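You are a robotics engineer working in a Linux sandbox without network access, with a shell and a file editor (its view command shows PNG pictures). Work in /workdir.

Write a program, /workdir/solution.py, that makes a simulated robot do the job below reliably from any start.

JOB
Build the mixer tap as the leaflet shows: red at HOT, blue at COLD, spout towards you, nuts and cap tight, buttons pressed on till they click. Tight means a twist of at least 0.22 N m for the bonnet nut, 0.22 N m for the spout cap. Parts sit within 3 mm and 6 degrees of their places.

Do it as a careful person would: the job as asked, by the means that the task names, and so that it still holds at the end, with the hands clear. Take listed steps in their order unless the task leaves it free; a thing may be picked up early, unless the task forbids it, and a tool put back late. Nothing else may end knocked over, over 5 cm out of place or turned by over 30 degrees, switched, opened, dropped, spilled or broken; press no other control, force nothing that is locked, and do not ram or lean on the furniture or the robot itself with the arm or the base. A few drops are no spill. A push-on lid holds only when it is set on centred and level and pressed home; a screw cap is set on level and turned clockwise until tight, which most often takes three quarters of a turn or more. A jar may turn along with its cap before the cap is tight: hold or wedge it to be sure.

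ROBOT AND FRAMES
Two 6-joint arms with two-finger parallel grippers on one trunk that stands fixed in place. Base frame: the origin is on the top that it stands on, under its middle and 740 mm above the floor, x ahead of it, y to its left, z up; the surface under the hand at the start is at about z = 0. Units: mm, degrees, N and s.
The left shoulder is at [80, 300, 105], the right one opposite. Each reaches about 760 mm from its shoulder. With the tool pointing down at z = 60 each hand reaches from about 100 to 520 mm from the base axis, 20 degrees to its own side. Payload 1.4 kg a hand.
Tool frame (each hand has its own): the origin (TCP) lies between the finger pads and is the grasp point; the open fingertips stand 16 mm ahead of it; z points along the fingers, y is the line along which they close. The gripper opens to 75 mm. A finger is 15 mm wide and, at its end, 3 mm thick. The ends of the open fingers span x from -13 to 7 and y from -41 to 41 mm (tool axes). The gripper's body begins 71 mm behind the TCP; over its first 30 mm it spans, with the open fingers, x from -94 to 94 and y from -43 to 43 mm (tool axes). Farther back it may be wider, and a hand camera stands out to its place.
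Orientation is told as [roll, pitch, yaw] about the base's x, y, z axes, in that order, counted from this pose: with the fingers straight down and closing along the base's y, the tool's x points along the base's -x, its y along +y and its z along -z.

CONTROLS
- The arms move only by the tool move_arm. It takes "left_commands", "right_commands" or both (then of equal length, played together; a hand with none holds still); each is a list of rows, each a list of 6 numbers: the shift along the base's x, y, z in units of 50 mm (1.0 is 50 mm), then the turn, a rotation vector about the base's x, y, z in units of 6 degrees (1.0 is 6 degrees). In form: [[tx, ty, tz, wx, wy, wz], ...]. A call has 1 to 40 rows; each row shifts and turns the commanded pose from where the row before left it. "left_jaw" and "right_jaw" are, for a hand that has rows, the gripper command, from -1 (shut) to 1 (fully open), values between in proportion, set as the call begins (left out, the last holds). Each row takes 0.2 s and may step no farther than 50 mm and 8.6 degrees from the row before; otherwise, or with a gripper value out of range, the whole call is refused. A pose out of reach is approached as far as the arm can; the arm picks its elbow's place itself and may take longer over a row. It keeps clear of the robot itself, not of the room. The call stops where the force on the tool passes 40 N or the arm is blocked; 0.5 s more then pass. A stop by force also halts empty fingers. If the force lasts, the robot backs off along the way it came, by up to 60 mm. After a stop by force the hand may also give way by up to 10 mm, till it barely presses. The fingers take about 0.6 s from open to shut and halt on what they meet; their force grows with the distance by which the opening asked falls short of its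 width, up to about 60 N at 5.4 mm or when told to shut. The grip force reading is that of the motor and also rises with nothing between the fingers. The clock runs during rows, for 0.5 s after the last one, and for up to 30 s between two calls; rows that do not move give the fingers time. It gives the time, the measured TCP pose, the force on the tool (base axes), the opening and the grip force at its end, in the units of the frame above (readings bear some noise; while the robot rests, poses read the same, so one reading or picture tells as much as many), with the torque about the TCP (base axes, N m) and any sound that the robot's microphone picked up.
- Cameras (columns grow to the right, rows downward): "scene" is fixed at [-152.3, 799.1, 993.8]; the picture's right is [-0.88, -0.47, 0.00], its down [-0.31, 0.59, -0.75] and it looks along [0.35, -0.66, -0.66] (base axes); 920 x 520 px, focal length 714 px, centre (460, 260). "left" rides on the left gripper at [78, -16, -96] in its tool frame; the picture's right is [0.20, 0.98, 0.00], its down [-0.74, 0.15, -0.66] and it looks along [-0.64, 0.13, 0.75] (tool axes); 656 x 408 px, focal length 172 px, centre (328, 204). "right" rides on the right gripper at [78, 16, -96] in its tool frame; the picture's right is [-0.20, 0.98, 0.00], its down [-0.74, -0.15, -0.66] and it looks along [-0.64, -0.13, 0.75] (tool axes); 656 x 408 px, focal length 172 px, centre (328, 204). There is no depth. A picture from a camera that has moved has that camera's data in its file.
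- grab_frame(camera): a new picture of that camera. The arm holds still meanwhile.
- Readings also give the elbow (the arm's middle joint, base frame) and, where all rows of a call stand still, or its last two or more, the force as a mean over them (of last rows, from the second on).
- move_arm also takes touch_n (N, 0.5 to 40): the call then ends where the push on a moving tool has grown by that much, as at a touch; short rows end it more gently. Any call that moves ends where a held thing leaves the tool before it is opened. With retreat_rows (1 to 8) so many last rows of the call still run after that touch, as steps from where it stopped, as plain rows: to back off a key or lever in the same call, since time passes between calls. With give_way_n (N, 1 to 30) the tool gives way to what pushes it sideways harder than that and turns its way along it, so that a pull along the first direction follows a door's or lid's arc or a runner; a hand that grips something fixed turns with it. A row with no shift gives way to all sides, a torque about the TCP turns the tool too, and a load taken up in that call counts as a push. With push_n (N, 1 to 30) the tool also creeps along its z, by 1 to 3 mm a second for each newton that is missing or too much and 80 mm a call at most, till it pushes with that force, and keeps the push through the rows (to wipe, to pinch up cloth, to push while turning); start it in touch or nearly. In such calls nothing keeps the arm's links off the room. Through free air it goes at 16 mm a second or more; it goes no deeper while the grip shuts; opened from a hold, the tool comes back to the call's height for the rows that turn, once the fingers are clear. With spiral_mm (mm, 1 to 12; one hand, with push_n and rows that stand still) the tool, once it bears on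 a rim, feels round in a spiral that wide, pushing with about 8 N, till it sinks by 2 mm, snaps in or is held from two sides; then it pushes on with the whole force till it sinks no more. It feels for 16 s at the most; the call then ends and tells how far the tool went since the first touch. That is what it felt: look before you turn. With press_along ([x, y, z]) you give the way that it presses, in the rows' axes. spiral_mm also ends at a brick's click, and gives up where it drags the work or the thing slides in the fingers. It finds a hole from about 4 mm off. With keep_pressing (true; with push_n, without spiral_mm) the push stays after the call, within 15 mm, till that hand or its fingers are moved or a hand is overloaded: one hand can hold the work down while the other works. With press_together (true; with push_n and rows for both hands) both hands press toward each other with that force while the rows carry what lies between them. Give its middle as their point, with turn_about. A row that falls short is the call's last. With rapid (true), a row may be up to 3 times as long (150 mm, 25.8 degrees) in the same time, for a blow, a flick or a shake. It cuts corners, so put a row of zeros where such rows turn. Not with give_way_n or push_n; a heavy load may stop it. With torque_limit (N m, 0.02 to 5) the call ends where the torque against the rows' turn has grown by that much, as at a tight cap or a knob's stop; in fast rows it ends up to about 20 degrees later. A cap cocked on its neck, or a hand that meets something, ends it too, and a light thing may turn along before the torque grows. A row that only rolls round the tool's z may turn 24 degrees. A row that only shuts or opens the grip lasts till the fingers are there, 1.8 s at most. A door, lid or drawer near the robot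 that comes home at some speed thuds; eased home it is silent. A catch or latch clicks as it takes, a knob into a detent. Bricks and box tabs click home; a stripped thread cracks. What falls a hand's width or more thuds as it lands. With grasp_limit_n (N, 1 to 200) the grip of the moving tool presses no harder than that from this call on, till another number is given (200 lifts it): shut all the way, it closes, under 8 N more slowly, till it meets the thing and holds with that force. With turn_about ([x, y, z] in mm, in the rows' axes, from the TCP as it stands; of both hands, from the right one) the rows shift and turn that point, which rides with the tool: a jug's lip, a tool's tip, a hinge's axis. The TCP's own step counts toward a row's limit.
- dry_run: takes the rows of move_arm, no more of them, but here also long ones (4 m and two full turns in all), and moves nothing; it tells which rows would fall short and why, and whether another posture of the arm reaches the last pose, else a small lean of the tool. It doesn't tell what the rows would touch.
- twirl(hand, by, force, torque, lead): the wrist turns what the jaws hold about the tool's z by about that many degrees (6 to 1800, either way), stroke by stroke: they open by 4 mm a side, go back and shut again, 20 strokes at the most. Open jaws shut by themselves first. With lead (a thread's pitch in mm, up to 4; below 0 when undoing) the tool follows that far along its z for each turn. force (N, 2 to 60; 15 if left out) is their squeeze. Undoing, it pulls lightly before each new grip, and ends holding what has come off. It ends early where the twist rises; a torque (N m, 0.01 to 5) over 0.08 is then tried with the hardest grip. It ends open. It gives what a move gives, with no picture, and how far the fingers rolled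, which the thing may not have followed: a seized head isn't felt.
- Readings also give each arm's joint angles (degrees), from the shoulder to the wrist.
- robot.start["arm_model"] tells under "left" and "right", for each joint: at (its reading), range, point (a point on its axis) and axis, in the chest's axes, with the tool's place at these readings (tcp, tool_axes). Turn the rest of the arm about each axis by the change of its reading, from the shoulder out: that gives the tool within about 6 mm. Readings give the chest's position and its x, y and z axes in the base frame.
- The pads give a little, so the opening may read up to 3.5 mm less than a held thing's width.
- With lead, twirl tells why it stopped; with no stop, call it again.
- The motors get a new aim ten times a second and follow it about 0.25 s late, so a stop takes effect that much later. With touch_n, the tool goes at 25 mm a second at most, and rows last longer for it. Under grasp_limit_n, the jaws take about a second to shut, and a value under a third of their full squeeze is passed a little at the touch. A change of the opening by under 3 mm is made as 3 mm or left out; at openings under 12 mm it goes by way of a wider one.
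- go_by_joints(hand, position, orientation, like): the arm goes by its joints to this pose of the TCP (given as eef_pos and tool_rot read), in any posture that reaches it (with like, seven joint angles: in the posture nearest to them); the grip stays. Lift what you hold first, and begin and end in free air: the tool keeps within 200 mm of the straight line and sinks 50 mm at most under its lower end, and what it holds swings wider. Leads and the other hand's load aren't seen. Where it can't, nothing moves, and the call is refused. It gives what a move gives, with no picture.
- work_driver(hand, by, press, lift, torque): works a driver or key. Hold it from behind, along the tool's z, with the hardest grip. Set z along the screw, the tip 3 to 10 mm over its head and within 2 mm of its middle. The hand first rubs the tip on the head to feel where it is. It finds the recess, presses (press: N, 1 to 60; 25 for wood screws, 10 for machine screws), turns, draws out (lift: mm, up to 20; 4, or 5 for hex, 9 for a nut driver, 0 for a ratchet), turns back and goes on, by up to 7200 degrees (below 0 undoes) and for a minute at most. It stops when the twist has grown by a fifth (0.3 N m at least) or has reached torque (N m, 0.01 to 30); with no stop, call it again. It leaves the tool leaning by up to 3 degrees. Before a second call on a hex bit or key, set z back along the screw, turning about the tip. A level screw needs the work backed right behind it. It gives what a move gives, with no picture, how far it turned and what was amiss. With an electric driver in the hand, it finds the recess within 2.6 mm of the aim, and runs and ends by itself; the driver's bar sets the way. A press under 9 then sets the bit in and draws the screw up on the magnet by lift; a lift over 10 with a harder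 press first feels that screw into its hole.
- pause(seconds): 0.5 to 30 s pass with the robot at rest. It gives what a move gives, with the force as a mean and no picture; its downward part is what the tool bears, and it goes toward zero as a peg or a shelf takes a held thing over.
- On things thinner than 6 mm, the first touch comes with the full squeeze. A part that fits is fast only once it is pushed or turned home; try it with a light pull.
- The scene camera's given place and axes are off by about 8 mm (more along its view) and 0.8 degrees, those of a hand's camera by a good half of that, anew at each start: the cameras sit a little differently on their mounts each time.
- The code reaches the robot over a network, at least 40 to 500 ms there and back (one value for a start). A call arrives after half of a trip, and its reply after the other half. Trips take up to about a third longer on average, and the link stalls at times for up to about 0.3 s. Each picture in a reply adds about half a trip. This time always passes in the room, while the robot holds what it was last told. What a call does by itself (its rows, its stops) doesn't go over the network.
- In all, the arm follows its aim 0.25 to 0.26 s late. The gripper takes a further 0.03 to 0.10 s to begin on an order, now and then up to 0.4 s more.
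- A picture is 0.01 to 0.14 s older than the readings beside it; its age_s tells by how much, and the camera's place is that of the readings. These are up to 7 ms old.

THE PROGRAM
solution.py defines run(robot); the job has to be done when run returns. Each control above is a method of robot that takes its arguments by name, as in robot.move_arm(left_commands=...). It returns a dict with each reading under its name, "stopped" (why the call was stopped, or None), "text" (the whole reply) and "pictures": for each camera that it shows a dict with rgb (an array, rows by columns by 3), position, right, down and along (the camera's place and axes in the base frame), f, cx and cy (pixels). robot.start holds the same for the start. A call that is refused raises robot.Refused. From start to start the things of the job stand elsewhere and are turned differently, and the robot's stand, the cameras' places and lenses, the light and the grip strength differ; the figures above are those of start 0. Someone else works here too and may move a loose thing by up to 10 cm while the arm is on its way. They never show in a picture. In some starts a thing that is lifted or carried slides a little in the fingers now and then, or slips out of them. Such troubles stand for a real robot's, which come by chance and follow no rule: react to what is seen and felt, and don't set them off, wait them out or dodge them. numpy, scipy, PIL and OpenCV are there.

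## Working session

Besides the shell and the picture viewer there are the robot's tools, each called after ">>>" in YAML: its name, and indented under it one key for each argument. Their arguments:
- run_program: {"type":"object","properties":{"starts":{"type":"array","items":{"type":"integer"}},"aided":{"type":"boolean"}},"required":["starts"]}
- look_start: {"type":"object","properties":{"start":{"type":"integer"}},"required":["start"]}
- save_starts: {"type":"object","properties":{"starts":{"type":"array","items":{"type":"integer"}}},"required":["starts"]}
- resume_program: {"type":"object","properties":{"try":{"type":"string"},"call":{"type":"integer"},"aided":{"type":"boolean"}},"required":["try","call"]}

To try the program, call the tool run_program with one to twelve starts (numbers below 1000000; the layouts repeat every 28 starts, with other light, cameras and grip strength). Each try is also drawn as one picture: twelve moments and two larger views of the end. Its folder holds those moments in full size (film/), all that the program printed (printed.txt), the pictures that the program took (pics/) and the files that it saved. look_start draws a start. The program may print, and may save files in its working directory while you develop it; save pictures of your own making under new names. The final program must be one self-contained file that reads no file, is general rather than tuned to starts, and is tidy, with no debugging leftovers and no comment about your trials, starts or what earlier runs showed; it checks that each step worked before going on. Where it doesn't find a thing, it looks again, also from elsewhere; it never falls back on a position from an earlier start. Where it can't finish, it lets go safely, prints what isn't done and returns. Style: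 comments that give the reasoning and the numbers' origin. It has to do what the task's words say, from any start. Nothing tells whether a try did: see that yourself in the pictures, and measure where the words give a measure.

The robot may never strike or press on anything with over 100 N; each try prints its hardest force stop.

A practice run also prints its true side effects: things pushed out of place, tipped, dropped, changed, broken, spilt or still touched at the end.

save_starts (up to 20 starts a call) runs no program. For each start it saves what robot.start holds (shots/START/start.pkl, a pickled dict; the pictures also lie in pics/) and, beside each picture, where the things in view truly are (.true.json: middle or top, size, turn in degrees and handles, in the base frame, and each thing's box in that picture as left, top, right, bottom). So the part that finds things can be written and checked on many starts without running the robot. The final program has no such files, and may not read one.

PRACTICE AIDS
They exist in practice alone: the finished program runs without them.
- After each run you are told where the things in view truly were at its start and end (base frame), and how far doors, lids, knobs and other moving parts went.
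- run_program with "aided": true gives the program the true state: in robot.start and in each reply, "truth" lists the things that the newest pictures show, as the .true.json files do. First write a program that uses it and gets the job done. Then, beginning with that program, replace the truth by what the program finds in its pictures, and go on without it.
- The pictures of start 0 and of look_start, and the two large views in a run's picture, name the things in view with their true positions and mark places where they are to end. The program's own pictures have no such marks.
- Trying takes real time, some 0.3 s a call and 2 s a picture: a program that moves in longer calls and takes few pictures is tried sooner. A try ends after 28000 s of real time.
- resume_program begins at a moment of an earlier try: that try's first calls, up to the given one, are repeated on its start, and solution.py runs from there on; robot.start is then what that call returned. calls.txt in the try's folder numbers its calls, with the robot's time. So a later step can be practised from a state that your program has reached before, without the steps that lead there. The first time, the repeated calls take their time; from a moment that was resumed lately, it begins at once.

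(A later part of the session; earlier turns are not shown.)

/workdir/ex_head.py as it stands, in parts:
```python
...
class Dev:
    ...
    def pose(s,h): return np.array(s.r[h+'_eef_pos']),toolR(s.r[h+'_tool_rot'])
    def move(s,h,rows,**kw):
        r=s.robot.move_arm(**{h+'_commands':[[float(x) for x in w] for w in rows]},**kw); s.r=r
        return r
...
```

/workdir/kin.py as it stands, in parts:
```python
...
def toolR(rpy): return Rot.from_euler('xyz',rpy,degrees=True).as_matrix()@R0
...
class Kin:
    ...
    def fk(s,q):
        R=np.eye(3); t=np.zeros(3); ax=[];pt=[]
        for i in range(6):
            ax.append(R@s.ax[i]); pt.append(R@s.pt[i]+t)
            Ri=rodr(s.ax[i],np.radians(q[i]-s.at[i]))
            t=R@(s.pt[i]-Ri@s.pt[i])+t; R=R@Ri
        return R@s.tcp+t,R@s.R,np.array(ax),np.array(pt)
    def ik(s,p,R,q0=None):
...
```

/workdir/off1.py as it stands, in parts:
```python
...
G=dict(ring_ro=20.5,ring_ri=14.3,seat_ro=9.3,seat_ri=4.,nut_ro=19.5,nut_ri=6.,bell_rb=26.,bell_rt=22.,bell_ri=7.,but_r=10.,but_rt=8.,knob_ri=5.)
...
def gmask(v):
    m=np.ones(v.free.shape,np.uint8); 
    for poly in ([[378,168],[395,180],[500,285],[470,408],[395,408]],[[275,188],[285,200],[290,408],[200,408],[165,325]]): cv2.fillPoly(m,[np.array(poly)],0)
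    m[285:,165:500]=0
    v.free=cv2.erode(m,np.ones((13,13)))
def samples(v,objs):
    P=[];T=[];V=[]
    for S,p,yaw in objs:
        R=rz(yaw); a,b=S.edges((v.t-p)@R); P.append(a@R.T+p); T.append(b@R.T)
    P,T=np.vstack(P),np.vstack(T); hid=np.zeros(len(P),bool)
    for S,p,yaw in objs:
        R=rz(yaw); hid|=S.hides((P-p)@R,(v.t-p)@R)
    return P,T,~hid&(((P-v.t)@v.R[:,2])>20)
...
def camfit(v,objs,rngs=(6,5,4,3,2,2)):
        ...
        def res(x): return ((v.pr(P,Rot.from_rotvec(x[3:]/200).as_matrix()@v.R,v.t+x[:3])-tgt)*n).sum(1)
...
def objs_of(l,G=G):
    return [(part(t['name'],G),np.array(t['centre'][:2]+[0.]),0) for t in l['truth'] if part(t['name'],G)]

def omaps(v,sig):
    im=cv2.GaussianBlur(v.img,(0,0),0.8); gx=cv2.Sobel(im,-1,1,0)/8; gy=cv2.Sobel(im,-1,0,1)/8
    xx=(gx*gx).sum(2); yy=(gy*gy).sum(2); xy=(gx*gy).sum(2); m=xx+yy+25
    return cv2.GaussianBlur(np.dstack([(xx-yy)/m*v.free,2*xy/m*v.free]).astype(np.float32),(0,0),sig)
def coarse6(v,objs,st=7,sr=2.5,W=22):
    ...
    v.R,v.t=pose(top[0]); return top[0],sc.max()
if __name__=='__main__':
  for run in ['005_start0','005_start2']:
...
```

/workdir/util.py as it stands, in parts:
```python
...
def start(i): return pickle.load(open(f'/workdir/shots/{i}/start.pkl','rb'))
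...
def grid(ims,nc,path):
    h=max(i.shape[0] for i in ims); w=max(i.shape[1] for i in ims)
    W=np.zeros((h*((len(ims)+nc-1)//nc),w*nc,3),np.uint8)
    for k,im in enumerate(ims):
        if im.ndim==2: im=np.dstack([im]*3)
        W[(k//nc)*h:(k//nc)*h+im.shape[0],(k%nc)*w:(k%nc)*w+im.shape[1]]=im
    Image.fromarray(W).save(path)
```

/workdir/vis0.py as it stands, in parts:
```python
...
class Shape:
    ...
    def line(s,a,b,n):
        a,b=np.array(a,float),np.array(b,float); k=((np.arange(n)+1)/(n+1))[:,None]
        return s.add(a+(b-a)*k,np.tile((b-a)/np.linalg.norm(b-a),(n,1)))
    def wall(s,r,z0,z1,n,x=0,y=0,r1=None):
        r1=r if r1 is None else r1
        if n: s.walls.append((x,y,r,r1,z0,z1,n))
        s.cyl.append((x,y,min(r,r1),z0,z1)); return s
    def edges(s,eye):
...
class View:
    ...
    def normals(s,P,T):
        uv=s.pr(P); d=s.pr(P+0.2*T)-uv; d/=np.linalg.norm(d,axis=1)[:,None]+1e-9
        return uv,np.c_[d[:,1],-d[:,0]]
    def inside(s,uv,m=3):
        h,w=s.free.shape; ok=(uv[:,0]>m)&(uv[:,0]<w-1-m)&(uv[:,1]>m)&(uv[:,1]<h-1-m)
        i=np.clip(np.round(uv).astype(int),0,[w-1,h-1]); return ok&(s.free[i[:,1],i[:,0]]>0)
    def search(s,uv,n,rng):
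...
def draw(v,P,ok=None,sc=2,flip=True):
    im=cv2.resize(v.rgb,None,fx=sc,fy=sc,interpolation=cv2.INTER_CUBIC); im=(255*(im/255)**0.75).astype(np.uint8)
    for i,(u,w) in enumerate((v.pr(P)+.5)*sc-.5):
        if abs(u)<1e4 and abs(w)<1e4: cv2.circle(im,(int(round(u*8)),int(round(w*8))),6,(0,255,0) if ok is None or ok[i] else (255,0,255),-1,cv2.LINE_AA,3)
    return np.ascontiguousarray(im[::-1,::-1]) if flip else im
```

View /workdir/v/a.png

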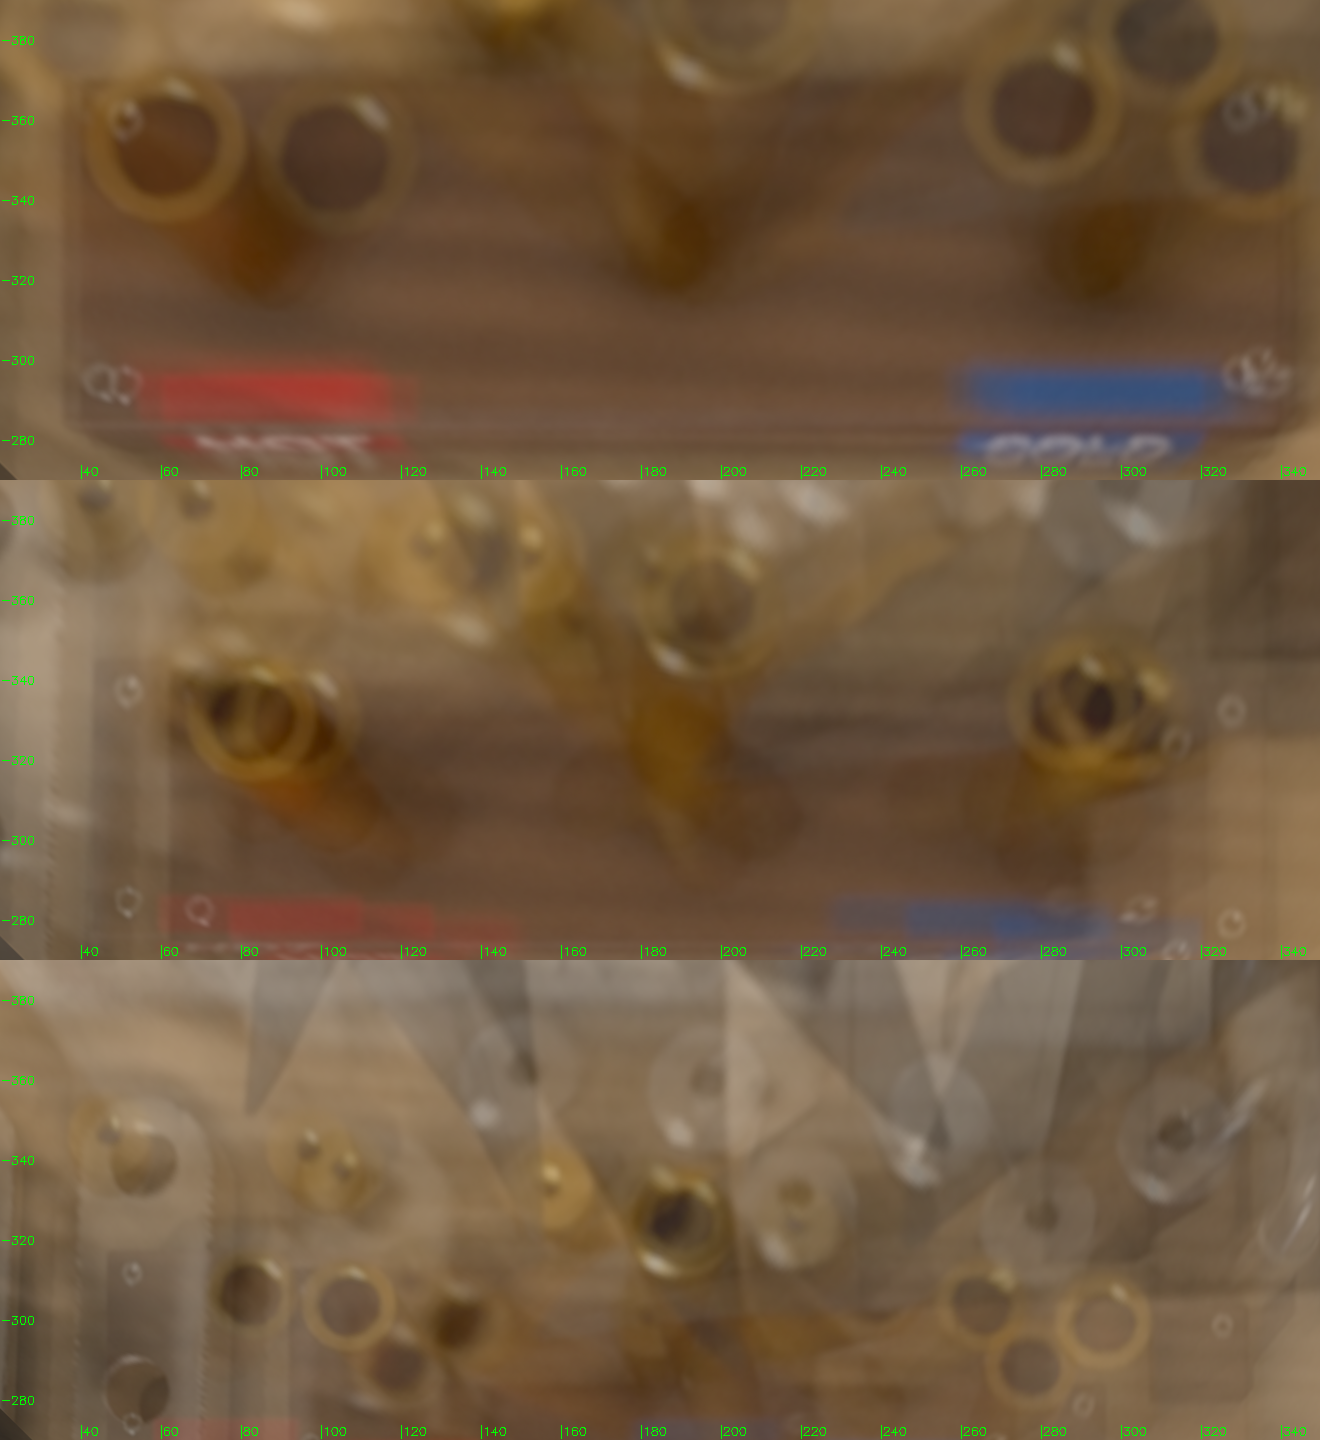

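```bash
cd /workdir; cat > off2.py <<'E'
from off1 import *
import sys
G.update(bz=26.,sy=101.6,sro=14.5,sri=10.5,sz=68.,mro=12.5,mri=8.,mz=104.,lx0=-39.,lx1=-27.,ly0=72.,ly1=131.,scx=31.,scy=139.,scr=3.8,bx=42.,by=146.,bx2=42.,cy=0.,cf=1.)
def body(G):
    S=Shape(); z=G['bz']
    for y in (G['sy'],-G['sy']):
        S.rim(G['sro'],G['sz'],20,0,y).rim(G['sri'],G['sz'],16,0,y).wall(G['sro'],z,G['sz'],5,0,y)
    S.rim(G['mro'],G['mz'],20).rim(G['mri'],G['mz'],16).wall(G['mro'],z,G['mz'],8)
    for s in (1,-1):
        a,b,c,d=G['lx0'],G['lx1'],s*G['ly0'],s*G['ly1']
        S.line((a,c,z),(a,d,z),8).line((b,c,z),(b,d,z),12).line((a,c,z),(b,c,z),4).line((a,d,z),(b,d,z),4)
        for x in (1,-1): S.rim(G['scr'],z,8,x*G['scx'],s*G['scy'])
        S.line((-G['bx'],s*G['by'],z),(G['bx2'],s*G['by'],z),10)
    S.line((G['bx2'],-G['by'],z),(G['bx2'],G['by'],z),24).line((-G['bx'],-G['by'],0),(-G['bx'],G['by'],0),24)
    S.box.append(((-G['bx'],-G['by'],0),(G['bx2'],G['by'],z)))
    return S
def ba(items,G,free,objf,iters,fixcam=False,prior=None):
    # items: list of (view, l); objf(l,G)->objs
    N=len(items); nf=len(free)
    for rng in iters:
        H=np.zeros((6*N+nf,)*2); b=np.zeros(6*N+nf); tot=[]
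        for i,(v,l) in enumerate(items):
            P,T,ok=samples(v,objf(l,G)); uv,n=v.normals(P,T); ok&=v.inside(uv); P,uv,n=P[ok],uv[ok],n[ok]
            if len(P)<3: continue
            off,g=v.search(uv,n,rng); w=np.clip((g-2)/5,0,1)/(1+(off/(0.3*rng))**2)
            J=[((v.pr(P,Rot.from_rotvec(e[3:]/200).as_matrix()@v.R,v.t+e[:3])-uv)*n).sum(1)/.01 for e in np.eye(6)*.01]
            for k in free:
                G2=dict(G); G2[k]+=.01
                PP=np.vstack([S.edges((v.t-p)@rz(y))[0]@rz(y).T+p for S,p,y in objf(l,G2)])[ok]
                J.append(((v.pr(PP)-uv)*n).sum(1)/.01)
            J=np.array(J).T; idx=np.r_[6*i:6*i+6,6*N:6*N+nf]
            H[np.ix_(idx,idx)]+=(J.T*w)@J; b[idx]+=(J.T*w)@off; tot+=list(np.abs(off[g>4]))
        H+=np.diag(np.r_[np.full(6*N,1e6 if fixcam else .02),np.full(nf,.3)]); x=np.linalg.solve(H,b)
        for i,(v,l) in enumerate(items):
            v.R=Rot.from_rotvec(x[6*i+3:6*i+6]/200).as_matrix()@v.R; v.t=v.t+x[6*i:6*i+3]
        for j,k in enumerate(free): G[k]+=x[6*N+j]
    print('median',np.median(tot),{k:round(float(G[k]),2) for k in free})
if __name__=='__main__':
    items=[]
    for r in '02':
        L=pickle.load(open(f'runs/005_start{r}/log.pkl','rb')); C=pickle.load(open(f'cam{r}.pkl','rb'))
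        for l,c in zip(L[2:34],C[2:]):
            v=View(l['pic']); gmask(v); v.R,v.t=c[:2]; l['run']=r; l['g']=c[2]; items.append((v,l))
    G.update(X0=324.,Y0=-189.,A0=0.,X2=320.,Y2=-190.,A2=0.)
    def objf(l,G): r=l['run']; return objs_of(l,G)+[(body(G),np.array([G['X'+r],G['Y'+r],0]),G['A'+r])]
    # find the body in start 2
    v,l=items[32+26]; best=(0,)
    M=omaps(v,1.0)
    for X in range(290,360,2):
      for Y in range(-230,-150,2):
        for A in (-4,-2,0,2,4):
            P,T,ok=samples(v,[(body(G),np.array([X,Y,0.]),A)]) if 0 else (None,)*3
            if X==290 and Y==-230 and A==-4: S=body(G); P0,T0=S.P,S.T
            uv,n=v.normals(P0@rz(A).T+[X,Y,0],T0@rz(A).T); u=uv.astype(np.float32)[None]
            m=cv2.remap(M,u[...,0],u[...,1],1)[0]; best=max(best,(float((m[:,0]*(n[:,0]**2-n[:,1]**2)+2*m[:,1]*n[:,0]*n[:,1]).sum()),X,Y,A))
    print(best); G.update(X2=float(best[1]),Y2=float(best[2]),A2=float(best[3]))
    good=[it for it in items if it[1]['g']>0.7]; print(len(good))
    bf=[k for k in G if k not in('cy','cf') and '_' not in k]
    ba(good[::2],G,bf,objf,(5,4,4,3,3,3),fixcam=True)
    for v,l in items:
        if l['g']<=0.7: v.R,v.t=v.R0,v.t0; coarse6(v,objf(l,G)); camfit(v,objf(l,G),(5,4,3))
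    ba(items,G,bf+[k for k in G if '_' in k],objf,(3,3,2,2,2))
    pickle.dump((G,[(v.R,v.t,l['run'],l['r'],l['pic']|{'rgb':None}) for v,l in items]),open('ba.pkl','wb'))
    ims=[]
    for v,l in items:
        P,good,rms=camfit(v,objf(l,G),(2,)); ims.append(draw(v,P,good)); print(round(good.mean(),2),end=' ')
    grid([ims[3][300:],ims[32+26][300:]],1,'v/a.png')
E
time python3 off2.py
```

```text
(131.29181421200872, 324, -190, 0)
56
median 0.38587314 {'bz': 30.48, 'sy': 99.95, 'sro': 13.82, 'sri': 10.05, 'sz': 72.09, 'mro': 12.81, 'mri': 9.23, 'mz': 106.18, 'lx0': -40.21, 'lx1': -29.23, 'ly0': 69.75, 'ly1': 130.2, 'scx': 31.01, 'scy': 138.84, 'scr': 4.4, 'bx': 41.32, 'by': 148.23, 'bx2': 40.86, 'X0': 322.64, 'Y0': -190.16, 'A0': 0.02, 'X2': 322.97, 'Y2': -190.1, 'A2': -0.05}
median 0.27675396 {'bz': 30.41, 'sy': 99.99, 'sro': 14.4, 'sri': 9.4, 'sz': 73.63, 'mro': 13.07, 'mri': 8.75, 'mz': 106.99, 'lx0': -40.24, 'lx1': -29.22, 'ly0': 69.79, 'ly1': 130.27, 'scx': 31.0, 'scy': 138.97, 'scr': 4.4, 'bx': 41.39, 'by': 148.31, 'bx2': 40.99, 'X0': 322.92, 'Y0': -190.14, 'A0': 0.04, 'X2': 323.08, 'Y2': -190.09, 'A2': -0.05, 'ring_ro': 20.62, 'ring_ri': 13.91, 'seat_ro': 9.31, 'seat_ri': 3.94, 'nut_ro': 18.49, 'nut_ri': 4.7, 'bell_rb': 26.0, 'bell_rt': 21.51, 'bell_ri': 6.9, 'but_r': 9.89, 'but_rt': 8.0, 'knob_ri': 5.57}
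0.8 0.76 0.83 0.8 0.8 0.83 0.84 0.83 0.77 0.83 0.8 0.83 0.78 0.56 0.79 0.82 0.81 0.39 0.74 0.8 0.83 0.8 0.82 0.79 0.86 0.85 0.84 0.86 0.85 0.84 0.83 0.84 0.86 0.75 0.84 0.85 0.83 0.88 0.89 0.85 0.83 0.87 0.83 0.85 0.83 0.74 0.8 0.82 0.8 0.71 0.79 0.81 0.84 0.87 0.8 0.79 0.83 0.84 0.83 0.83 0.83 0.82 0.77 0.79 
real	0m46.762s
user	1m15.700s
sys	0m0.838s
```

View /workdir/v/a.png

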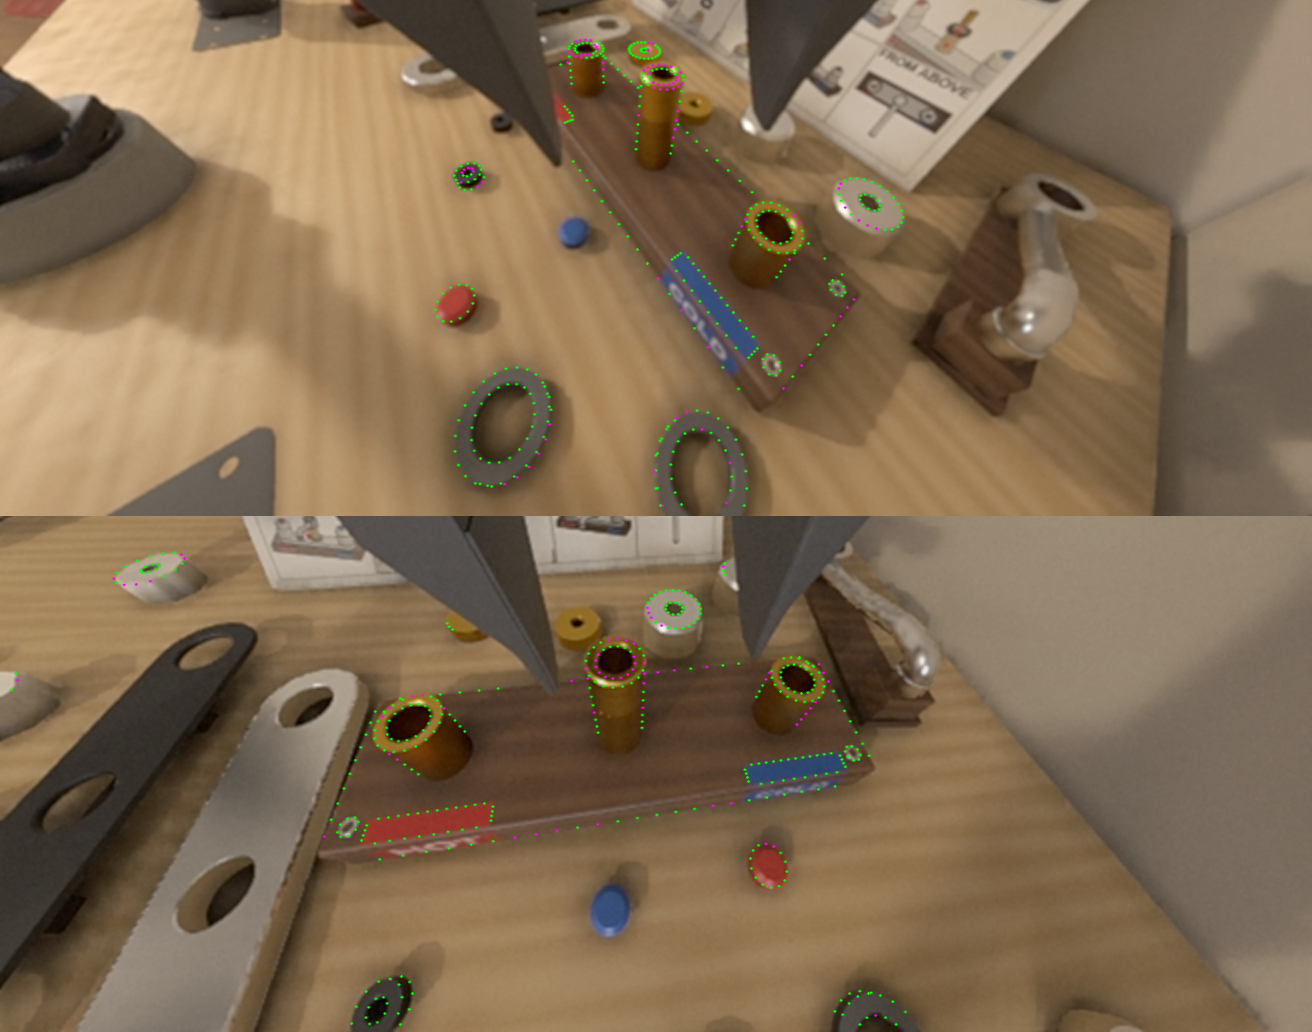

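```bash
cd /workdir; cat > off3.py <<'E'
from off1 import *
G,V=pickle.load(open('ba.pkl','rb'))
np.set_printoptions(precision=2)
for run in '02':
    K=Kin(start(int(run))['arm_model']['right'])
    D=[v for v in V if v[2]==run]
    if run=='0': D=[d for i,d in enumerate(D) if i not in (13,17)]
    rows=[]
    for R,t,_,r,pic in D:
        q=np.array(r['right_joint angles'])[[0,1,3,4,5,6]]
        p,Rt,ax,pt=K.fk(q); pr=np.array(r['right_eef_pos']); Rr=toolR(r['right_tool_rot'])
        R0=np.array([pic['right'],pic['down'],pic['along']]).T; t0=np.array(pic['position'])
        e=np.r_[t-t0,200*Rot.from_matrix(R@R0.T).as_rotvec()]
        J=np.vstack([np.cross(ax,t0-pt).T,200*ax.T])*np.pi/180
        Mt=np.zeros((6,6)); Mt[:3,:3]=Rr; Mt[3:,3:]=Rr*200*np.pi/180
        # gravity torque proxies
        com=[(pt[1]+pt[2])/2,(pt[2]+pt[3])/2,pt[4],p-Rr[:,2]*110-Rr[:,0]*40]; ms=[1.3,1.0,.5,.9]; own=[1,2,3,5]
        tau=np.array([sum(m*9.81*np.cross(c-pt[j],[0,0,-1])@ax[j]/1000 for c,m,o in zip(com,ms,own) if o>=j) for j in range(6)])
        rows.append((e,J,Mt,tau,q,p-pr,(t0-pr)@Rr,np.array(r['right_contact_force'])))
    print('fk-read',np.std([r[5] for r in rows],0),'mount',np.mean([r[6] for r in rows],0),np.std([r[6] for r in rows],0))
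    E=np.concatenate([r[0] for r in rows])
    for name,f in [('off+mount',lambda r:np.c_[r[1],r[2]]),('+grav',lambda r:np.c_[r[1],r[2],(r[1]*r[3])[:,1:5]]),('+gain',lambda r:np.c_[r[1],r[2],r[1]*np.radians(r[4]-K.at)]),('+base',lambda r:np.c_[r[1],r[2],(r[1]*r[3])[:,1:5],np.eye(6)[:,:3]]),('all',lambda r:np.c_[r[1],r[2],(r[1]*r[3])[:,1:5],np.eye(6)[:,:3],r[1]*np.radians(r[4]-K.at)])]:
        A=np.vstack([f(r) for r in rows]); pri=np.full(A.shape[1],.03); pri[6:9]=.01; pri[9:12]=.5
        x=np.linalg.solve(A.T@A+np.diag(pri),A.T@E); res=(E-A@x).reshape(-1,6)
        print(run,name,x,'\n   res',res.std(0))
        if name=='+grav':
            jr=np.array([np.linalg.solve(r[1],s) for r,s in zip(rows,res)]); print('   joint res',jr.std(0)); print(jr[-6:])
E
python3 off3.py
```

```text
fk-read [0.2  0.17 0.17] mount [ 77.33  17.11 -95.58] [0.71 2.23 0.66]
0 off+mount [ 1.08 -2.14  1.69 -2.11  1.6   2.26 -3.31  3.54  6.94  0.59  0.42 -0.01] 
   res [1.05 2.44 1.42 1.01 0.78 0.57]
0 +grav [ 1.13 -2.96  1.92 -2.07  1.63  2.35 -3.51  3.24  7.8   0.56  0.49 -0.05  0.13 -0.08  0.47  2.26] 
   res [1.02 2.47 1.07 0.98 0.92 0.57]
   joint res [0.59 0.35 0.51 0.43 0.38 0.58]
[[-0.13 -0.02  0.12 -0.17 -0.15 -0.08]
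 [-0.13 -0.09  0.15 -0.1  -0.08 -0.23]
 [-0.01 -0.04  0.19 -0.22 -0.19 -0.17]
 [-0.36 -0.11  0.16 -0.1  -0.12 -0.03]
 [-0.43 -0.05  0.14 -0.13 -0.19 -0.21]
 [-0.42 -0.03  0.14 -0.14 -0.17 -0.16]]
0 +gain [ 0.52 -2.14  1.7  -1.74  1.66  2.4  -4.18  3.54  9.01  0.53  0.41 -0.21  1.48  0.56 -0.77 -0.84 -1.48  0.02] 
   res [0.97 1.7  1.01 0.99 1.01 1.17]
0 +base [  0.37  -0.16  -2.64  -2.44   1.49   1.52  -5.81   3.57   3.74   0.66   0.6    0.03   0.     0.5   -0.08   1.5  -12.75  -0.26  -1.66] 
   res [0.71 0.55 0.42 0.94 0.62 0.56]
0 all [  0.3    0.75  -3.03  -2.22   1.51   1.51  -5.72   3.57   4.26   0.65   0.57   0.02  -0.11   0.56  -0.33   0.65 -12.39  -0.04  -1.9    0.15   0.89  -0.05  -0.42  -0.54  -0.06] 
   res [0.71 0.54 0.42 0.94 0.61 0.55]
fk-read [0.2  0.2  0.16] mount [ 78.14  15.81 -96.  ] [0.9  2.7  0.62]
2 off+mount [ 0.95  0.85  0.22  0.81  2.44 -2.52 -4.33 -1.53 -2.36 -0.53 -0.55 -0.25] 
   res [0.83 1.42 1.15 1.54 0.58 0.47]
2 +grav [ 0.94  1.33 -6.32  1.4   2.44 -2.53 -4.13 -1.49 -0.36 -0.51 -0.55 -0.26 -0.07  1.22 -0.53  2.68] 
   res [0.84 1.45 0.88 1.47 0.69 0.48]
   joint res [0.24 0.3  0.4  0.33 0.39 0.23]
[[ 0.08  0.14 -0.07 -0.08 -0.    0.15]
 [ 0.01  0.07 -0.16  0.08  0.07  0.04]
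 [ 0.28  0.09 -0.07 -0.01  0.03  0.14]
 [-0.14  0.12 -0.2   0.08 -0.14  0.13]
 [-0.2   0.17 -0.21  0.11 -0.21  0.03]
 [-0.06  0.05 -0.14  0.06 -0.06  0.19]]
2 +gain [ 1.22  0.93 -0.39  1.13  2.44 -2.54 -3.78 -1.65 -1.16 -0.51 -0.67 -0.2  -0.73 -0.31  0.53 -0.27 -1.14 -0.03] 
   res [0.76 1.15 0.99 1.48 0.72 0.73]
2 +base [ 0.98 -0.02 -4.18  1.25  2.49 -2.34 -2.91 -2.23  0.54 -0.57 -0.62 -0.4  -0.02  1.02 -0.19  2.65  5.66  2.07  1.06] 
   res [0.7  0.84 0.7  1.45 0.68 0.48]
2 all [ 0.96  1.88 -5.27  1.31  2.5  -2.36 -2.97 -2.26  1.17 -0.57 -0.67 -0.39 -0.24  1.23 -0.05  1.47  5.66  2.17  1.46  0.02  1.82  0.07  0.35 -0.67  0.03] 
   res [0.69 0.83 0.7  1.45 0.67 0.48]
```

```bash
cd /workdir; cat > off3.py <<'E'
from off1 import *
G,V=pickle.load(open('ba.pkl','rb'))
np.set_printoptions(precision=2)
Rm=np.array([[-0.20,0.98,0],[-0.74,-0.15,-0.66],[-0.64,-0.13,0.75]]).T
for run in '02':
    s0=start(int(run)); K=Kin(s0['arm_model']['right']); pic=s0['pictures']['right']
    Rr=toolR(s0['right_tool_rot']); Rm=Rr.T@np.array([pic['right'],pic['down'],pic['along']]).T; tm=(np.array(pic['position'])-s0['right_eef_pos'])@Rr
    print(Rm.T.round(4).tolist(),tm)
    D=[v for v in V if v[2]==run]
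    if run=='0': D=[d for i,d in enumerate(D) if i not in (13,17)]
    rows=[]
    for R,t,_,r,pic in D:
        R0=np.array([pic['right'],pic['down'],pic['along']]).T; t0=np.array(pic['position'])
        q0=np.array(r['right_joint angles'])[[0,1,3,4,5,6]]
        Rr=R0@Rm.T; q=K.ik(t0-Rr@tm,Rr,q0)[0]
        p,Rt,ax,pt=K.fk(q)
        e=np.r_[t-t0,200*Rot.from_matrix(R@R0.T).as_rotvec()]
        J=np.vstack([np.cross(ax,t0-pt).T,200*ax.T])*np.pi/180
        Mt=np.zeros((6,6)); Mt[:3,:3]=Rr; Mt[3:,3:]=Rr*200*np.pi/180
        com=[(pt[1]+pt[2])/2,(pt[2]+pt[3])/2,pt[4],p-Rr[:,2]*110-Rr[:,0]*40]; ms=[1.3,1.0,.5,.9]; own=[1,2,3,5]
        tau=np.array([sum(m*9.81*np.cross(c-pt[j],[0,0,-1])@ax[j]/1000 for c,m,o in zip(com,ms,own) if o>=j) for j in range(6)])
        B=np.vstack([np.cross(np.eye(3)[:2],t0-pt[0]).T,200*np.eye(3)[:,:2]])*np.pi/180
        Ll=np.vstack([np.array([pt[2]-pt[1],pt[3]-pt[2]]).T/260,np.zeros((3,2))])
        rows.append((e,J,Mt,tau,q,q-q0,B,Ll,pic['age_s'],r))
    print('q-q0',np.std([r[5] for r in rows],0))
    E=np.concatenate([r[0] for r in rows])
    T=dict(off=lambda r:r[1],mount=lambda r:r[2],grav=lambda r:(r[1]*r[3])[:,1:5],base=lambda r:np.eye(6)[:,:3],brot=lambda r:r[6],link=lambda r:r[7],gain=lambda r:r[1]*np.radians(r[4]-K.at),lag=lambda r:(r[1]@r[5])[:,None],sgn=lambda r:r[1]*np.tanh(r[5]*10),tsg=lambda r:(r[1]*np.tanh(r[3]*20))[:,3:5])
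    for ns in ['off mount','off mount base','off mount base grav','off mount base brot','off mount base link','off mount base gain','off mount base lag','off mount base sgn','off mount base tsg','off mount base grav brot link gain lag sgn tsg']:
        ns=ns.split(); A=np.vstack([np.hstack([T[n](r) for n in ns]) for r in rows]); pri=np.full(A.shape[1],.05); pri[6:9]=.02; pri[9:12]=1
        x=np.linalg.solve(A.T@A+np.diag(pri),A.T@E); res=(E-A@x).reshape(-1,6)
        print(run,' '.join(ns[2:]),x,'\n   res',res.std(0),np.median(np.abs(res),0)*1.48)
E
python3 off3.py
```

```text
[[-0.2028, 0.9792, -0.0007], [-0.7386, -0.1535, -0.6564], [-0.6428, -0.1326, 0.7544]] [ 77.41  17.09 -95.85]
q-q0 [0.17 0.11 0.17 0.29 0.24 0.96]
0  [ 1.08 -2.12  1.74 -2.18  1.6   2.3  -3.2   3.46  6.59  0.6   0.41 -0.05] 
   res [1.05 2.44 1.39 1.02 0.79 0.57] [1.06 2.44 1.66 0.99 0.6  0.53]
0 base [  0.39  -0.17   0.04  -2.63   1.5    1.66  -5.69   3.34   2.89   0.66   0.57  -0.09 -12.48  -0.31  -1.63] 
   res [0.72 0.55 0.46 0.98 0.61 0.57] [0.51 0.59 0.4  0.68 0.26 0.54]
0 base grav [  0.39  -0.17  -2.24  -2.53   1.5    1.65  -5.66   3.33   3.78   0.66   0.58  -0.09 -12.54  -0.3   -1.13   0.     0.44  -0.05   1.34] 
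   res [0.71 0.55 0.42 0.95 0.63 0.57] [0.5  0.58 0.41 0.65 0.3  0.54]
0 base brot [ 0.39  0.59  0.01 -2.35  1.2   1.68 -5.65  3.36  3.64  0.67  0.71 -0.09 -9.84 -0.74 -2.9   0.1  -1.18] 
   res [0.75 0.54 0.31 0.5  0.56 0.56] [0.52 0.6  0.28 0.31 0.42 0.53]
0 base link [  0.39  -0.21   0.04  -2.59   1.5    1.65  -5.68   3.34   2.9    0.66   0.56  -0.09 -12.57  -0.33  -1.71  -0.1    0.31] 
   res [0.72 0.55 0.45 0.98 0.61 0.57] [0.54 0.56 0.39 0.68 0.25 0.55]
0 base gain [  0.31  -0.21  -0.12  -2.4    1.51   1.64  -5.58   3.36   3.91   0.65   0.52  -0.09 -12.05  -0.08  -1.66   0.19   0.01  -0.01  -0.37  -0.77  -0.06] 
   res [0.72 0.54 0.46 0.95 0.61 0.55] [0.52 0.53 0.4  0.68 0.26 0.47]
0 base lag [  0.39  -0.12   0.02  -2.67   1.49   1.66  -5.5    3.29   3.17   0.67   0.56  -0.09 -12.52  -0.28  -1.19  -0.09] 
   res [0.72 0.55 0.47 0.97 0.61 0.48] [0.46 0.49 0.42 0.66 0.31 0.39]
0 base sgn [  0.39  -0.08   0.07  -2.7    1.52   1.67  -5.51   3.29   3.1    0.66   0.53  -0.09 -12.56  -0.3   -1.04  -0.04  -0.05  -0.02  -0.03  -0.09  -0.07] 
   res [0.73 0.54 0.46 0.95 0.6  0.52] [0.57 0.45 0.47 0.8  0.3  0.52]
0 base tsg [  0.4   -0.17   0.03  -1.44   1.5    1.66  -5.68   3.36   3.12   0.66   0.57  -0.09 -12.47  -0.34  -1.42  -1.19   0.08] 
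   res [0.72 0.55 0.45 0.97 0.6  0.57] [0.52 0.54 0.4  0.72 0.27 0.54]
0 base grav brot link gain lag sgn tsg [ 0.38  1.28 -0.97 -1.23  1.3   1.69 -5.22  3.22  4.67  0.7   0.63 -0.08 -8.93 -0.02 -0.74 -0.02  0.18  0.17 -0.35  0.25 -1.35 -0.53 -1.28  0.09  0.42  0.12  0.14 -1.67 -0.07 -0.14 -0.06 -0.04 -0.02
  0.01 -0.02  0.05 -1.24 -0.04] 
   res [0.71 0.52 0.18 0.41 0.55 0.47] [0.52 0.58 0.23 0.29 0.26 0.56]
[[-0.2036, 0.9791, 0.0004], [-0.7394, -0.1536, -0.6555], [-0.6417, -0.1337, 0.7553]] [ 77.83  15.49 -96.01]
q-q0 [0.16 0.12 0.15 0.47 0.3  1.08]
2  [ 0.95  0.86  0.25  0.74  2.43 -2.67 -4.27 -1.26 -2.58 -0.52 -0.53 -0.1 ] 
   res [0.81 1.43 1.16 1.54 0.58 0.47] [0.76 1.35 1.36 1.07 0.35 0.48]
2 base [ 0.98 -0.13  1.23  0.86  2.48 -2.66 -3.02 -1.57 -2.05 -0.57 -0.62 -0.08  5.75  2.08 -0.02] 
   res [0.68 0.85 0.83 1.51 0.61 0.47] [0.64 0.59 0.71 1.04 0.42 0.52]
2 base grav [ 0.97 -0.01 -3.37  1.08  2.48 -2.67 -2.93 -1.54 -0.06 -0.56 -0.59 -0.08  5.58  2.03  1.05 -0.02  0.88 -0.11  2.44] 
   res [0.68 0.85 0.73 1.45 0.66 0.47] [0.6  0.57 0.76 0.92 0.3  0.56]
2 base brot [ 0.93  0.76  1.18  1.18  1.84 -2.65 -2.96 -1.51 -1.24 -0.56 -0.41 -0.09  9.25  0.5  -1.7  -0.18 -1.52] 
   res [0.72 0.84 0.72 0.83 0.5  0.45] [0.55 0.62 0.48 0.44 0.35 0.5 ]
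2 base link [ 0.97 -0.23  1.25  0.95  2.48 -2.67 -3.   -1.56 -2.   -0.57 -0.63 -0.08  5.53  2.01 -0.39 -0.08  0.81] 
   res [0.68 0.86 0.82 1.51 0.61 0.47] [0.62 0.55 0.67 1.03 0.43 0.52]
2 base gain [ 0.96 -0.1   0.8   1.24  2.5  -2.67 -3.   -1.55 -0.45 -0.57 -0.72 -0.08  5.75  2.1  -0.12  0.04 -0.08  0.09 -0.54 -1.36 -0.  ] 
   res [0.68 0.86 0.83 1.45 0.63 0.47] [0.64 0.58 0.79 1.02 0.35 0.56]
2 base lag [ 0.97 -0.1   1.14  0.91  2.48 -2.66 -2.86 -1.5  -1.75 -0.57 -0.61 -0.09  5.76  2.01  0.05 -0.05] 
   res [0.68 0.84 0.83 1.51 0.61 0.45] [0.65 0.6  0.72 1.02 0.38 0.46]
2 base sgn [ 0.96 -0.03  1.23  0.8   2.47 -2.65 -2.81 -1.43 -1.91 -0.56 -0.68 -0.09  5.53  1.83  0.55 -0.06 -0.07 -0.01 -0.03 -0.08 -0.08] 
   res [0.65 0.84 0.82 1.49 0.63 0.43] [0.59 0.68 0.77 0.98 0.44 0.36]
2 base tsg [ 0.98 -0.13  1.2   2.81  2.5  -2.65 -2.99 -1.51 -1.64 -0.58 -0.62 -0.09  5.76  2.    0.26 -1.93  0.15] 
   res [0.68 0.87 0.8  1.48 0.61 0.47] [0.6  0.62 0.75 1.03 0.36 0.56]
2 base grav brot link gain lag sgn tsg [ 0.98  2.79 -1.    3.62  1.89 -2.62 -2.71 -1.42  0.29 -0.52 -0.46 -0.09  9.53  0.62  1.02 -0.19  0.45  0.41 -0.37 -0.06 -1.65  0.69 -1.93 -0.11  1.33 -0.1   0.37 -0.81  0.02 -0.02 -0.06 -0.05 -0.01
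  0.01 -0.06 -0.06 -2.89  0.08] 
   res [0.67 0.81 0.61 0.72 0.52 0.4 ] [0.53 0.65 0.39 0.41 0.25 0.4 ]
```

```bash
cd /workdir
cat > ex3.py <<'E'
def run(robot):
    d=Dev(robot); h='right'; K=d.K[h]; rng=np.random.default_rng(0); f=open('log.txt','w')
    np.set_printoptions(precision=2)
    def Q(): return np.array(d.r[h+'_joint angles'])[[0,1,3,4,5,6]]
    def Qp(): return K.ik(*d.pose(h),Q())[0]
    st=dict(zip('pR',d.pose(h))); log=[]
    def path(pts,still=0):
        rows=[]
        for p,R in pts:
            dp=p-st['p']; dr=Rot.from_matrix(R@st['R'].T).as_rotvec(degrees=True)
            n=int(max(1,np.ceil(np.linalg.norm(dp)/40),np.ceil(np.linalg.norm(dr)/8)))
            rows+=[list(dp/n/50)+list(dr/n/6)]*n; st['p'],st['R']=p,R
        d.move(h,rows+[[0]*6]*still)
    def rep(tag,q0):
        qc=K.ik(st['p'],st['R'],Q())[0]
        print(tag,d.r['t'],'dq',Qp()-q0,'err',Qp()-qc,'p',d.pose(h)[0]-st['p'],file=f)
    for i in range(8):
        p=np.array([rng.uniform(200,380),rng.uniform(-330,-80),rng.uniform(135,150)]); R=toolR([0,0,rng.uniform(-20,50)])
        q0=Qp(); path([(p,R)]); rep('move ',q0)
        for k in range(2 if i<3 else 1): q0=Qp(); path([],3); rep('  still',q0)
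    p=np.array([320,-190,140.]); R=toolR([0,0,10]); path([(p,R)],4); q=K.ik(p,R,Q())[0]; q0=Qp()
    for k in list(range(1,9))+list(range(7,-9,-1)):
        path([K.fk(q+k*np.array([.1,.1,.1,.25,.25,.25]))[:2]],1); rep('step%3d'%k,q0)
    for i in range(6):
        p=np.array([rng.uniform(200,380),rng.uniform(-330,-80),rng.uniform(135,145)]); R=toolR([0,0,rng.uniform(-20,50)])
        path([(p,R)]); q=K.ik(p,R,Q())[0]; q0=Qp()
        A=np.array([.8,.8,.8,2,2,2])
        path([K.fk(q+A*a)[:2] for a in (1,-.85,.7,-.6,.5,-.4,.3,-.2,.1,0)],1); rep('dither',q0)
E
cat kin.py ex_head.py ex3.py > solution.py
```

```text
(no output)
```

>>> run_program:
  starts: [0]

```text
start 0: the program ran to its end; ended at 89 s after 56 calls; force stops 0; side effects: none; picture: runs/006_start0/film.png
truly, at the start (base frame, mm): base plate middle [346.0, 127.0, 17.0], turned 0.0 degrees; deck cover middle [319.0, 34.0, 8.0], turned -2.0 degrees; valve seat middle [247.0, -67.0, 5.0], turned -112.0 degrees; bell cover middle [436.0, -212.0, 17.0], turned -94.0 degrees; tap knob middle [406.0, 213.0, 12.0], turned -86.0 degrees; bearing ring middle [179.0, -267.0, 4.0], turned -93.0 degrees; valve seat middle [207.0, -111.0, 5.0], turned -82.0 degrees; cold cartridge middle [275.0, 231.0, 39.0], turned -77.0 degrees; bell cover middle [428.0, -311.0, 17.0], turned -74.0 degrees; tap knob middle [492.0, 201.0, 12.0], turned -78.0 degrees; bearing ring middle [243.0, -336.0, 4.0], turned -85.0 degrees; diverter middle [226.0, 219.0, 21.0], turned -77.0 degrees; spout middle [482.0, -395.0, 40.0], turned -89.0 degrees; bonnet nut middle [426.0, -40.0, 7.0], turned -89.0 degrees; hot button middle [175.0, -201.0, 6.0], turned -121.0 degrees; bonnet nut middle [411.0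, -146.0, 7.0], turned -92.0 degrees
truly, at the end (base frame, mm): base plate middle [346.0, 127.0, 17.0], turned 0.0 degrees; deck cover middle [319.0, 34.0, 8.0], turned -2.0 degrees; valve seat middle [247.0, -67.0, 5.0], turned -112.0 degrees; bell cover middle [436.0, -212.0, 17.0], turned -94.0 degrees; tap knob middle [406.0, 213.0, 12.0], turned -86.0 degrees; bearing ring middle [179.0, -267.0, 4.0], turned -93.0 degrees; valve seat middle [207.0, -111.0, 5.0], turned -82.0 degrees; cold cartridge middle [275.0, 231.0, 39.0], turned -77.0 degrees; bell cover middle [428.0, -311.0, 17.0], turned -74.0 degrees; tap knob middle [492.0, 201.0, 12.0], turned -78.0 degrees; bearing ring middle [243.0, -336.0, 4.0], turned -85.0 degrees; diverter middle [226.0, 219.0, 21.0], turned -77.0 degrees; spout middle [482.0, -395.0, 40.0], turned -89.0 degrees; bonnet nut middle [426.0, -40.0, 7.0], turned -89.0 degrees; hot button middle [175.0, -201.0, 6.0], turned -121.0 degrees; bonnet nut middle [411.0, -146.0, 7.0], turned -92.0 degrees
```

```bash
cd /workdir; cat runs/006_start0/log.txt
```

```text
move  1.3 dq [  3.82 -19.13  23.31  -3.07  -0.09  20.22] err [-0.42  0.28 -0.32  0.75 -0.38 -2.27] p [-2.05 -2.55  0.69]
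  still 2.7 dq [-0.   -0.06  0.15 -0.41  0.01  1.3 ] err [-0.42  0.22 -0.17  0.34 -0.37 -0.97] p [-0.65 -1.55  0.09]
  still 4.0 dq [ 0.   -0.02  0.02 -0.   -0.    0.  ] err [-0.42  0.2  -0.15  0.34 -0.37 -0.96] p [-0.75 -1.55  0.09]
move  6.3 dq [ 30.27  21.65 -30.11   6.95   0.06 -17.83] err [ 0.05 -0.78  1.15 -1.49 -0.31  1.32] p [ 0.31  2.91 -0.7 ]
  still 7.7 dq [ 0.05  0.09 -0.19  0.6  -0.05 -0.65] err [ 0.1  -0.69  0.95 -0.89 -0.35  0.67] p [-1.19  1.81 -0.1 ]
  still 9.1 dq [-0.    0.   -0.03  0.03 -0.    0.  ] err [ 0.1  -0.68  0.92 -0.86 -0.35  0.67] p [-1.19  1.81  0.  ]
move  11.3 dq [ -0.44 -12.77  17.19  -3.42   0.02  48.56] err [-0.11  0.08  0.11  0.19 -0.33 -1.42] p [-1.45 -1.37 -0.54]
  still 12.8 dq [-0.03  0.02 -0.   -0.02 -0.01  0.77] err [-0.15  0.1   0.11  0.17 -0.34 -0.66] p [-1.05 -0.87 -0.64]
  still 14.2 dq [0. 0. 0. 0. 0. 0.] err [-0.15  0.1   0.11  0.17 -0.34 -0.66] p [-1.05 -0.87 -0.64]
move  16.1 dq [-38.62  -0.16   0.09  -0.59   0.57 -48.32] err [-0.06 -0.48  0.42 -0.22  0.23  1.83] p [-0.83  0.5   0.56]
  still 17.5 dq [-0.08  0.11 -0.11  0.   -0.01 -1.38] err [-0.15 -0.37  0.31 -0.23  0.22  0.45] p [-0.53 -1.    0.46]
move  19.1 dq [22.87  3.96 -3.47 -0.21 -0.32  4.47] err [-0.33 -0.46  0.66 -0.21 -0.1  -0.84] p [-1.17 -2.67 -0.2 ]
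  still 20.6 dq [ 0.2   0.19 -0.39  0.08 -0.08  0.2 ] err [-0.13 -0.27  0.28 -0.13 -0.18 -0.64] p [-0.47 -0.87  0.3 ]
move  22.4 dq [-12.06 -37.44  36.35   0.56   0.29 -25.46] err [ 0.06 -0.03  0.1  -0.72  0.12  1.87] p [ 2.1   1.43 -0.76]
  still 23.8 dq [-0.31  0.01 -0.02  0.23 -0.05 -1.51] err [-0.25 -0.02  0.07 -0.5   0.06  0.36] p [ 1.7  -0.37 -0.56]
move  25.4 dq [ 13.17  23.88 -21.96  -1.43  -0.15  -9.53] err [-0.42 -0.36  0.57 -0.16 -0.09  0.84] p [-1.77 -1.72 -0.76]
  still 26.8 dq [ 0.03 -0.03 -0.03 -0.03 -0.05 -0.67] err [-0.38 -0.39  0.53 -0.18 -0.14  0.17] p [-1.27 -1.72 -0.56]
move  28.8 dq [ 4.79  8.58 -9.02  0.22 -0.1  43.99] err [-0.33 -0.66  0.91 -0.52 -0.24 -2.01] p [-0.9  -3.11 -0.53]
  still 30.2 dq [ 0.07  0.08 -0.14  0.06  0.01  1.37] err [-0.26 -0.59  0.77 -0.46 -0.23 -0.63] p [-0.9  -1.61 -0.33]
step  1 33.2 dq [ 0.3   0.03  0.01 -0.    0.2   0.1 ] err [-0.16 -0.21  0.43 -0.27 -0.33 -0.11] p [-0.64 -0.17 -0.74]
step  2 34.4 dq [ 0.37  0.04  0.06 -0.03  0.39  0.07] err [-0.2  -0.3   0.38 -0.55 -0.38 -0.4 ] p [ 0.6   0.06 -0.39]
step  3 35.6 dq [ 0.45  0.34 -0.03  0.31  0.59  0.15] err [-0.21 -0.1   0.19 -0.46 -0.44 -0.56] p [ 1.04  0.21 -0.56]
step  4 36.8 dq [ 0.61  0.43 -0.07  0.84  0.87  0.41] err [-0.15 -0.12  0.05 -0.17 -0.4  -0.56] p [0.38 0.15 0.26]
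step  5 38.0 dq [0.74 0.37 0.16 0.83 1.14 0.53] err [-0.13 -0.27  0.18 -0.44 -0.38 -0.68] p [0.81 0.3  0.26]
step  6 39.2 dq [0.94 0.44 0.32 1.08 1.44 0.83] err [-0.03 -0.3   0.24 -0.44 -0.34 -0.63] p [0.45 0.56 0.15]
step  7 40.4 dq [0.96 0.74 0.29 1.36 1.62 0.96] err [-0.1  -0.1   0.11 -0.41 -0.4  -0.76] p [ 0.97  0.52 -0.27]
step  8 41.6 dq [1.16 0.85 0.33 1.58 1.84 1.25] err [-0.01 -0.09  0.05 -0.44 -0.44 -0.72] p [ 1.1   1.18 -0.11]
step  7 42.8 dq [0.83 0.87 0.36 1.6  1.72 1.22] err [-0.23  0.03  0.18 -0.17 -0.3  -0.5 ] p [ 0.17 -0.58 -0.87]
step  6 44.0 dq [0.91 0.81 0.32 1.5  1.76 1.2 ] err [-0.06  0.07  0.24 -0.02 -0.01 -0.27] p [-0.65 -0.74 -1.15]
step  5 45.2 dq [0.92 0.83 0.28 1.51 1.67 1.21] err [ 0.06  0.18  0.3   0.24  0.14 -0.  ] p [-1.89 -0.9  -1.64]
step  4 46.5 dq [0.68 0.65 0.04 1.37 1.48 1.17] err [-0.09  0.11  0.16  0.35  0.21  0.21] p [-1.52 -1.55 -0.74]
step  3 47.7 dq [0.52 0.57 0.07 1.16 1.24 1.01] err [-0.15  0.12  0.3   0.39  0.21  0.3 ] p [-2.06 -1.99 -1.26]
step  2 48.9 dq [ 0.44  0.59 -0.14  0.99  1.01  0.84] err [-0.13  0.25  0.18  0.46  0.24  0.37] p [-1.9  -1.84 -1.39]
step  1 50.1 dq [ 0.36  0.33 -0.08  0.54  0.85  0.66] err [-0.1   0.09  0.34  0.27  0.32  0.45] p [-1.74 -1.87 -1.44]
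step  0 51.3 dq [ 0.28  0.27 -0.29  0.36  0.64  0.58] err [-0.09  0.13  0.23  0.33  0.36  0.61] p [-1.59 -1.71 -1.2 ]
step -1 52.5 dq [ 0.15  0.18 -0.28  0.04  0.22  0.05] err [-0.12  0.14  0.34  0.27  0.19  0.33] p [-1.84 -1.64 -1.68]
step -2 53.7 dq [ 0.03  0.1  -0.45 -0.07 -0.02 -0.17] err [-0.14  0.16  0.28  0.4   0.2   0.36] p [-2.09 -1.86 -1.47]
step -3 54.9 dq [-0.1  -0.12 -0.41 -0.54 -0.3  -0.4 ] err [-0.17  0.04  0.41  0.18  0.17  0.38] p [-1.74 -1.78 -1.58]
step -4 56.2 dq [-0.25 -0.09 -0.62 -0.52 -0.58 -0.55] err [-0.22  0.17  0.3   0.46  0.15  0.48] p [-2.3 -2.1 -1.6]
step -5 57.5 dq [-0.24 -0.18 -0.77 -0.81 -0.79 -1.04] err [-0.11  0.18  0.25  0.41  0.18  0.24] p [-2.05 -1.71 -1.54]
step -6 58.7 dq [-0.37 -0.31 -0.78 -1.22 -1.01 -1.27] err [-0.13  0.15  0.34  0.25  0.22  0.26] p [-1.71 -1.81 -1.89]
step -7 60.0 dq [-0.5  -0.64 -0.85 -1.57 -1.29 -1.5 ] err [-0.16 -0.09  0.37  0.16  0.19  0.28] p [-1.57 -1.82 -0.96]
step -8 61.2 dq [-0.57 -0.65 -0.9  -1.75 -1.56 -1.68] err [-0.14  0.01  0.42  0.23  0.16  0.36] p [-2.03 -1.71 -1.54]
dither 65.6 dq [ 0.21 -0.37  0.43  0.36  0.67  2.21] err [-0.14 -0.09  0.21  0.08  0.11 -0.13] p [-0.42 -1.47 -0.45]
dither 69.8 dq [-0.01  0.35 -0.25  1.15 -0.07 -0.9 ] err [-0.01 -0.02  0.2   0.02  0.12  0.04] p [-0.45 -0.77 -0.64]
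dither 74.4 dq [-0.03 -0.14  0.24 -0.52 -0.14 -0.63] err [-0.11  0.05  0.2  -0.03  0.17  0.14] p [-0.48 -0.97 -0.95]
dither 79.0 dq [ 0.34  0.53 -0.67  0.24  0.39  0.84] err [-0.04 -0.12  0.16 -0.11  0.12 -0.12] p [ 0.22 -0.67 -0.15]
dither 83.7 dq [ 0.08 -0.36  0.52  0.12  0.01  1.88] err [-0.13 -0.03  0.23 -0.06  0.14 -0.07] p [ 0.15 -1.15 -0.87]
dither 88.8 dq [-0.3   0.36 -0.48  0.88 -0.39 -1.3 ] err [-0.11  0.28 -0.16  0.18 -0.02  0.21] p [ 0.02 -0.35 -0.66]
```

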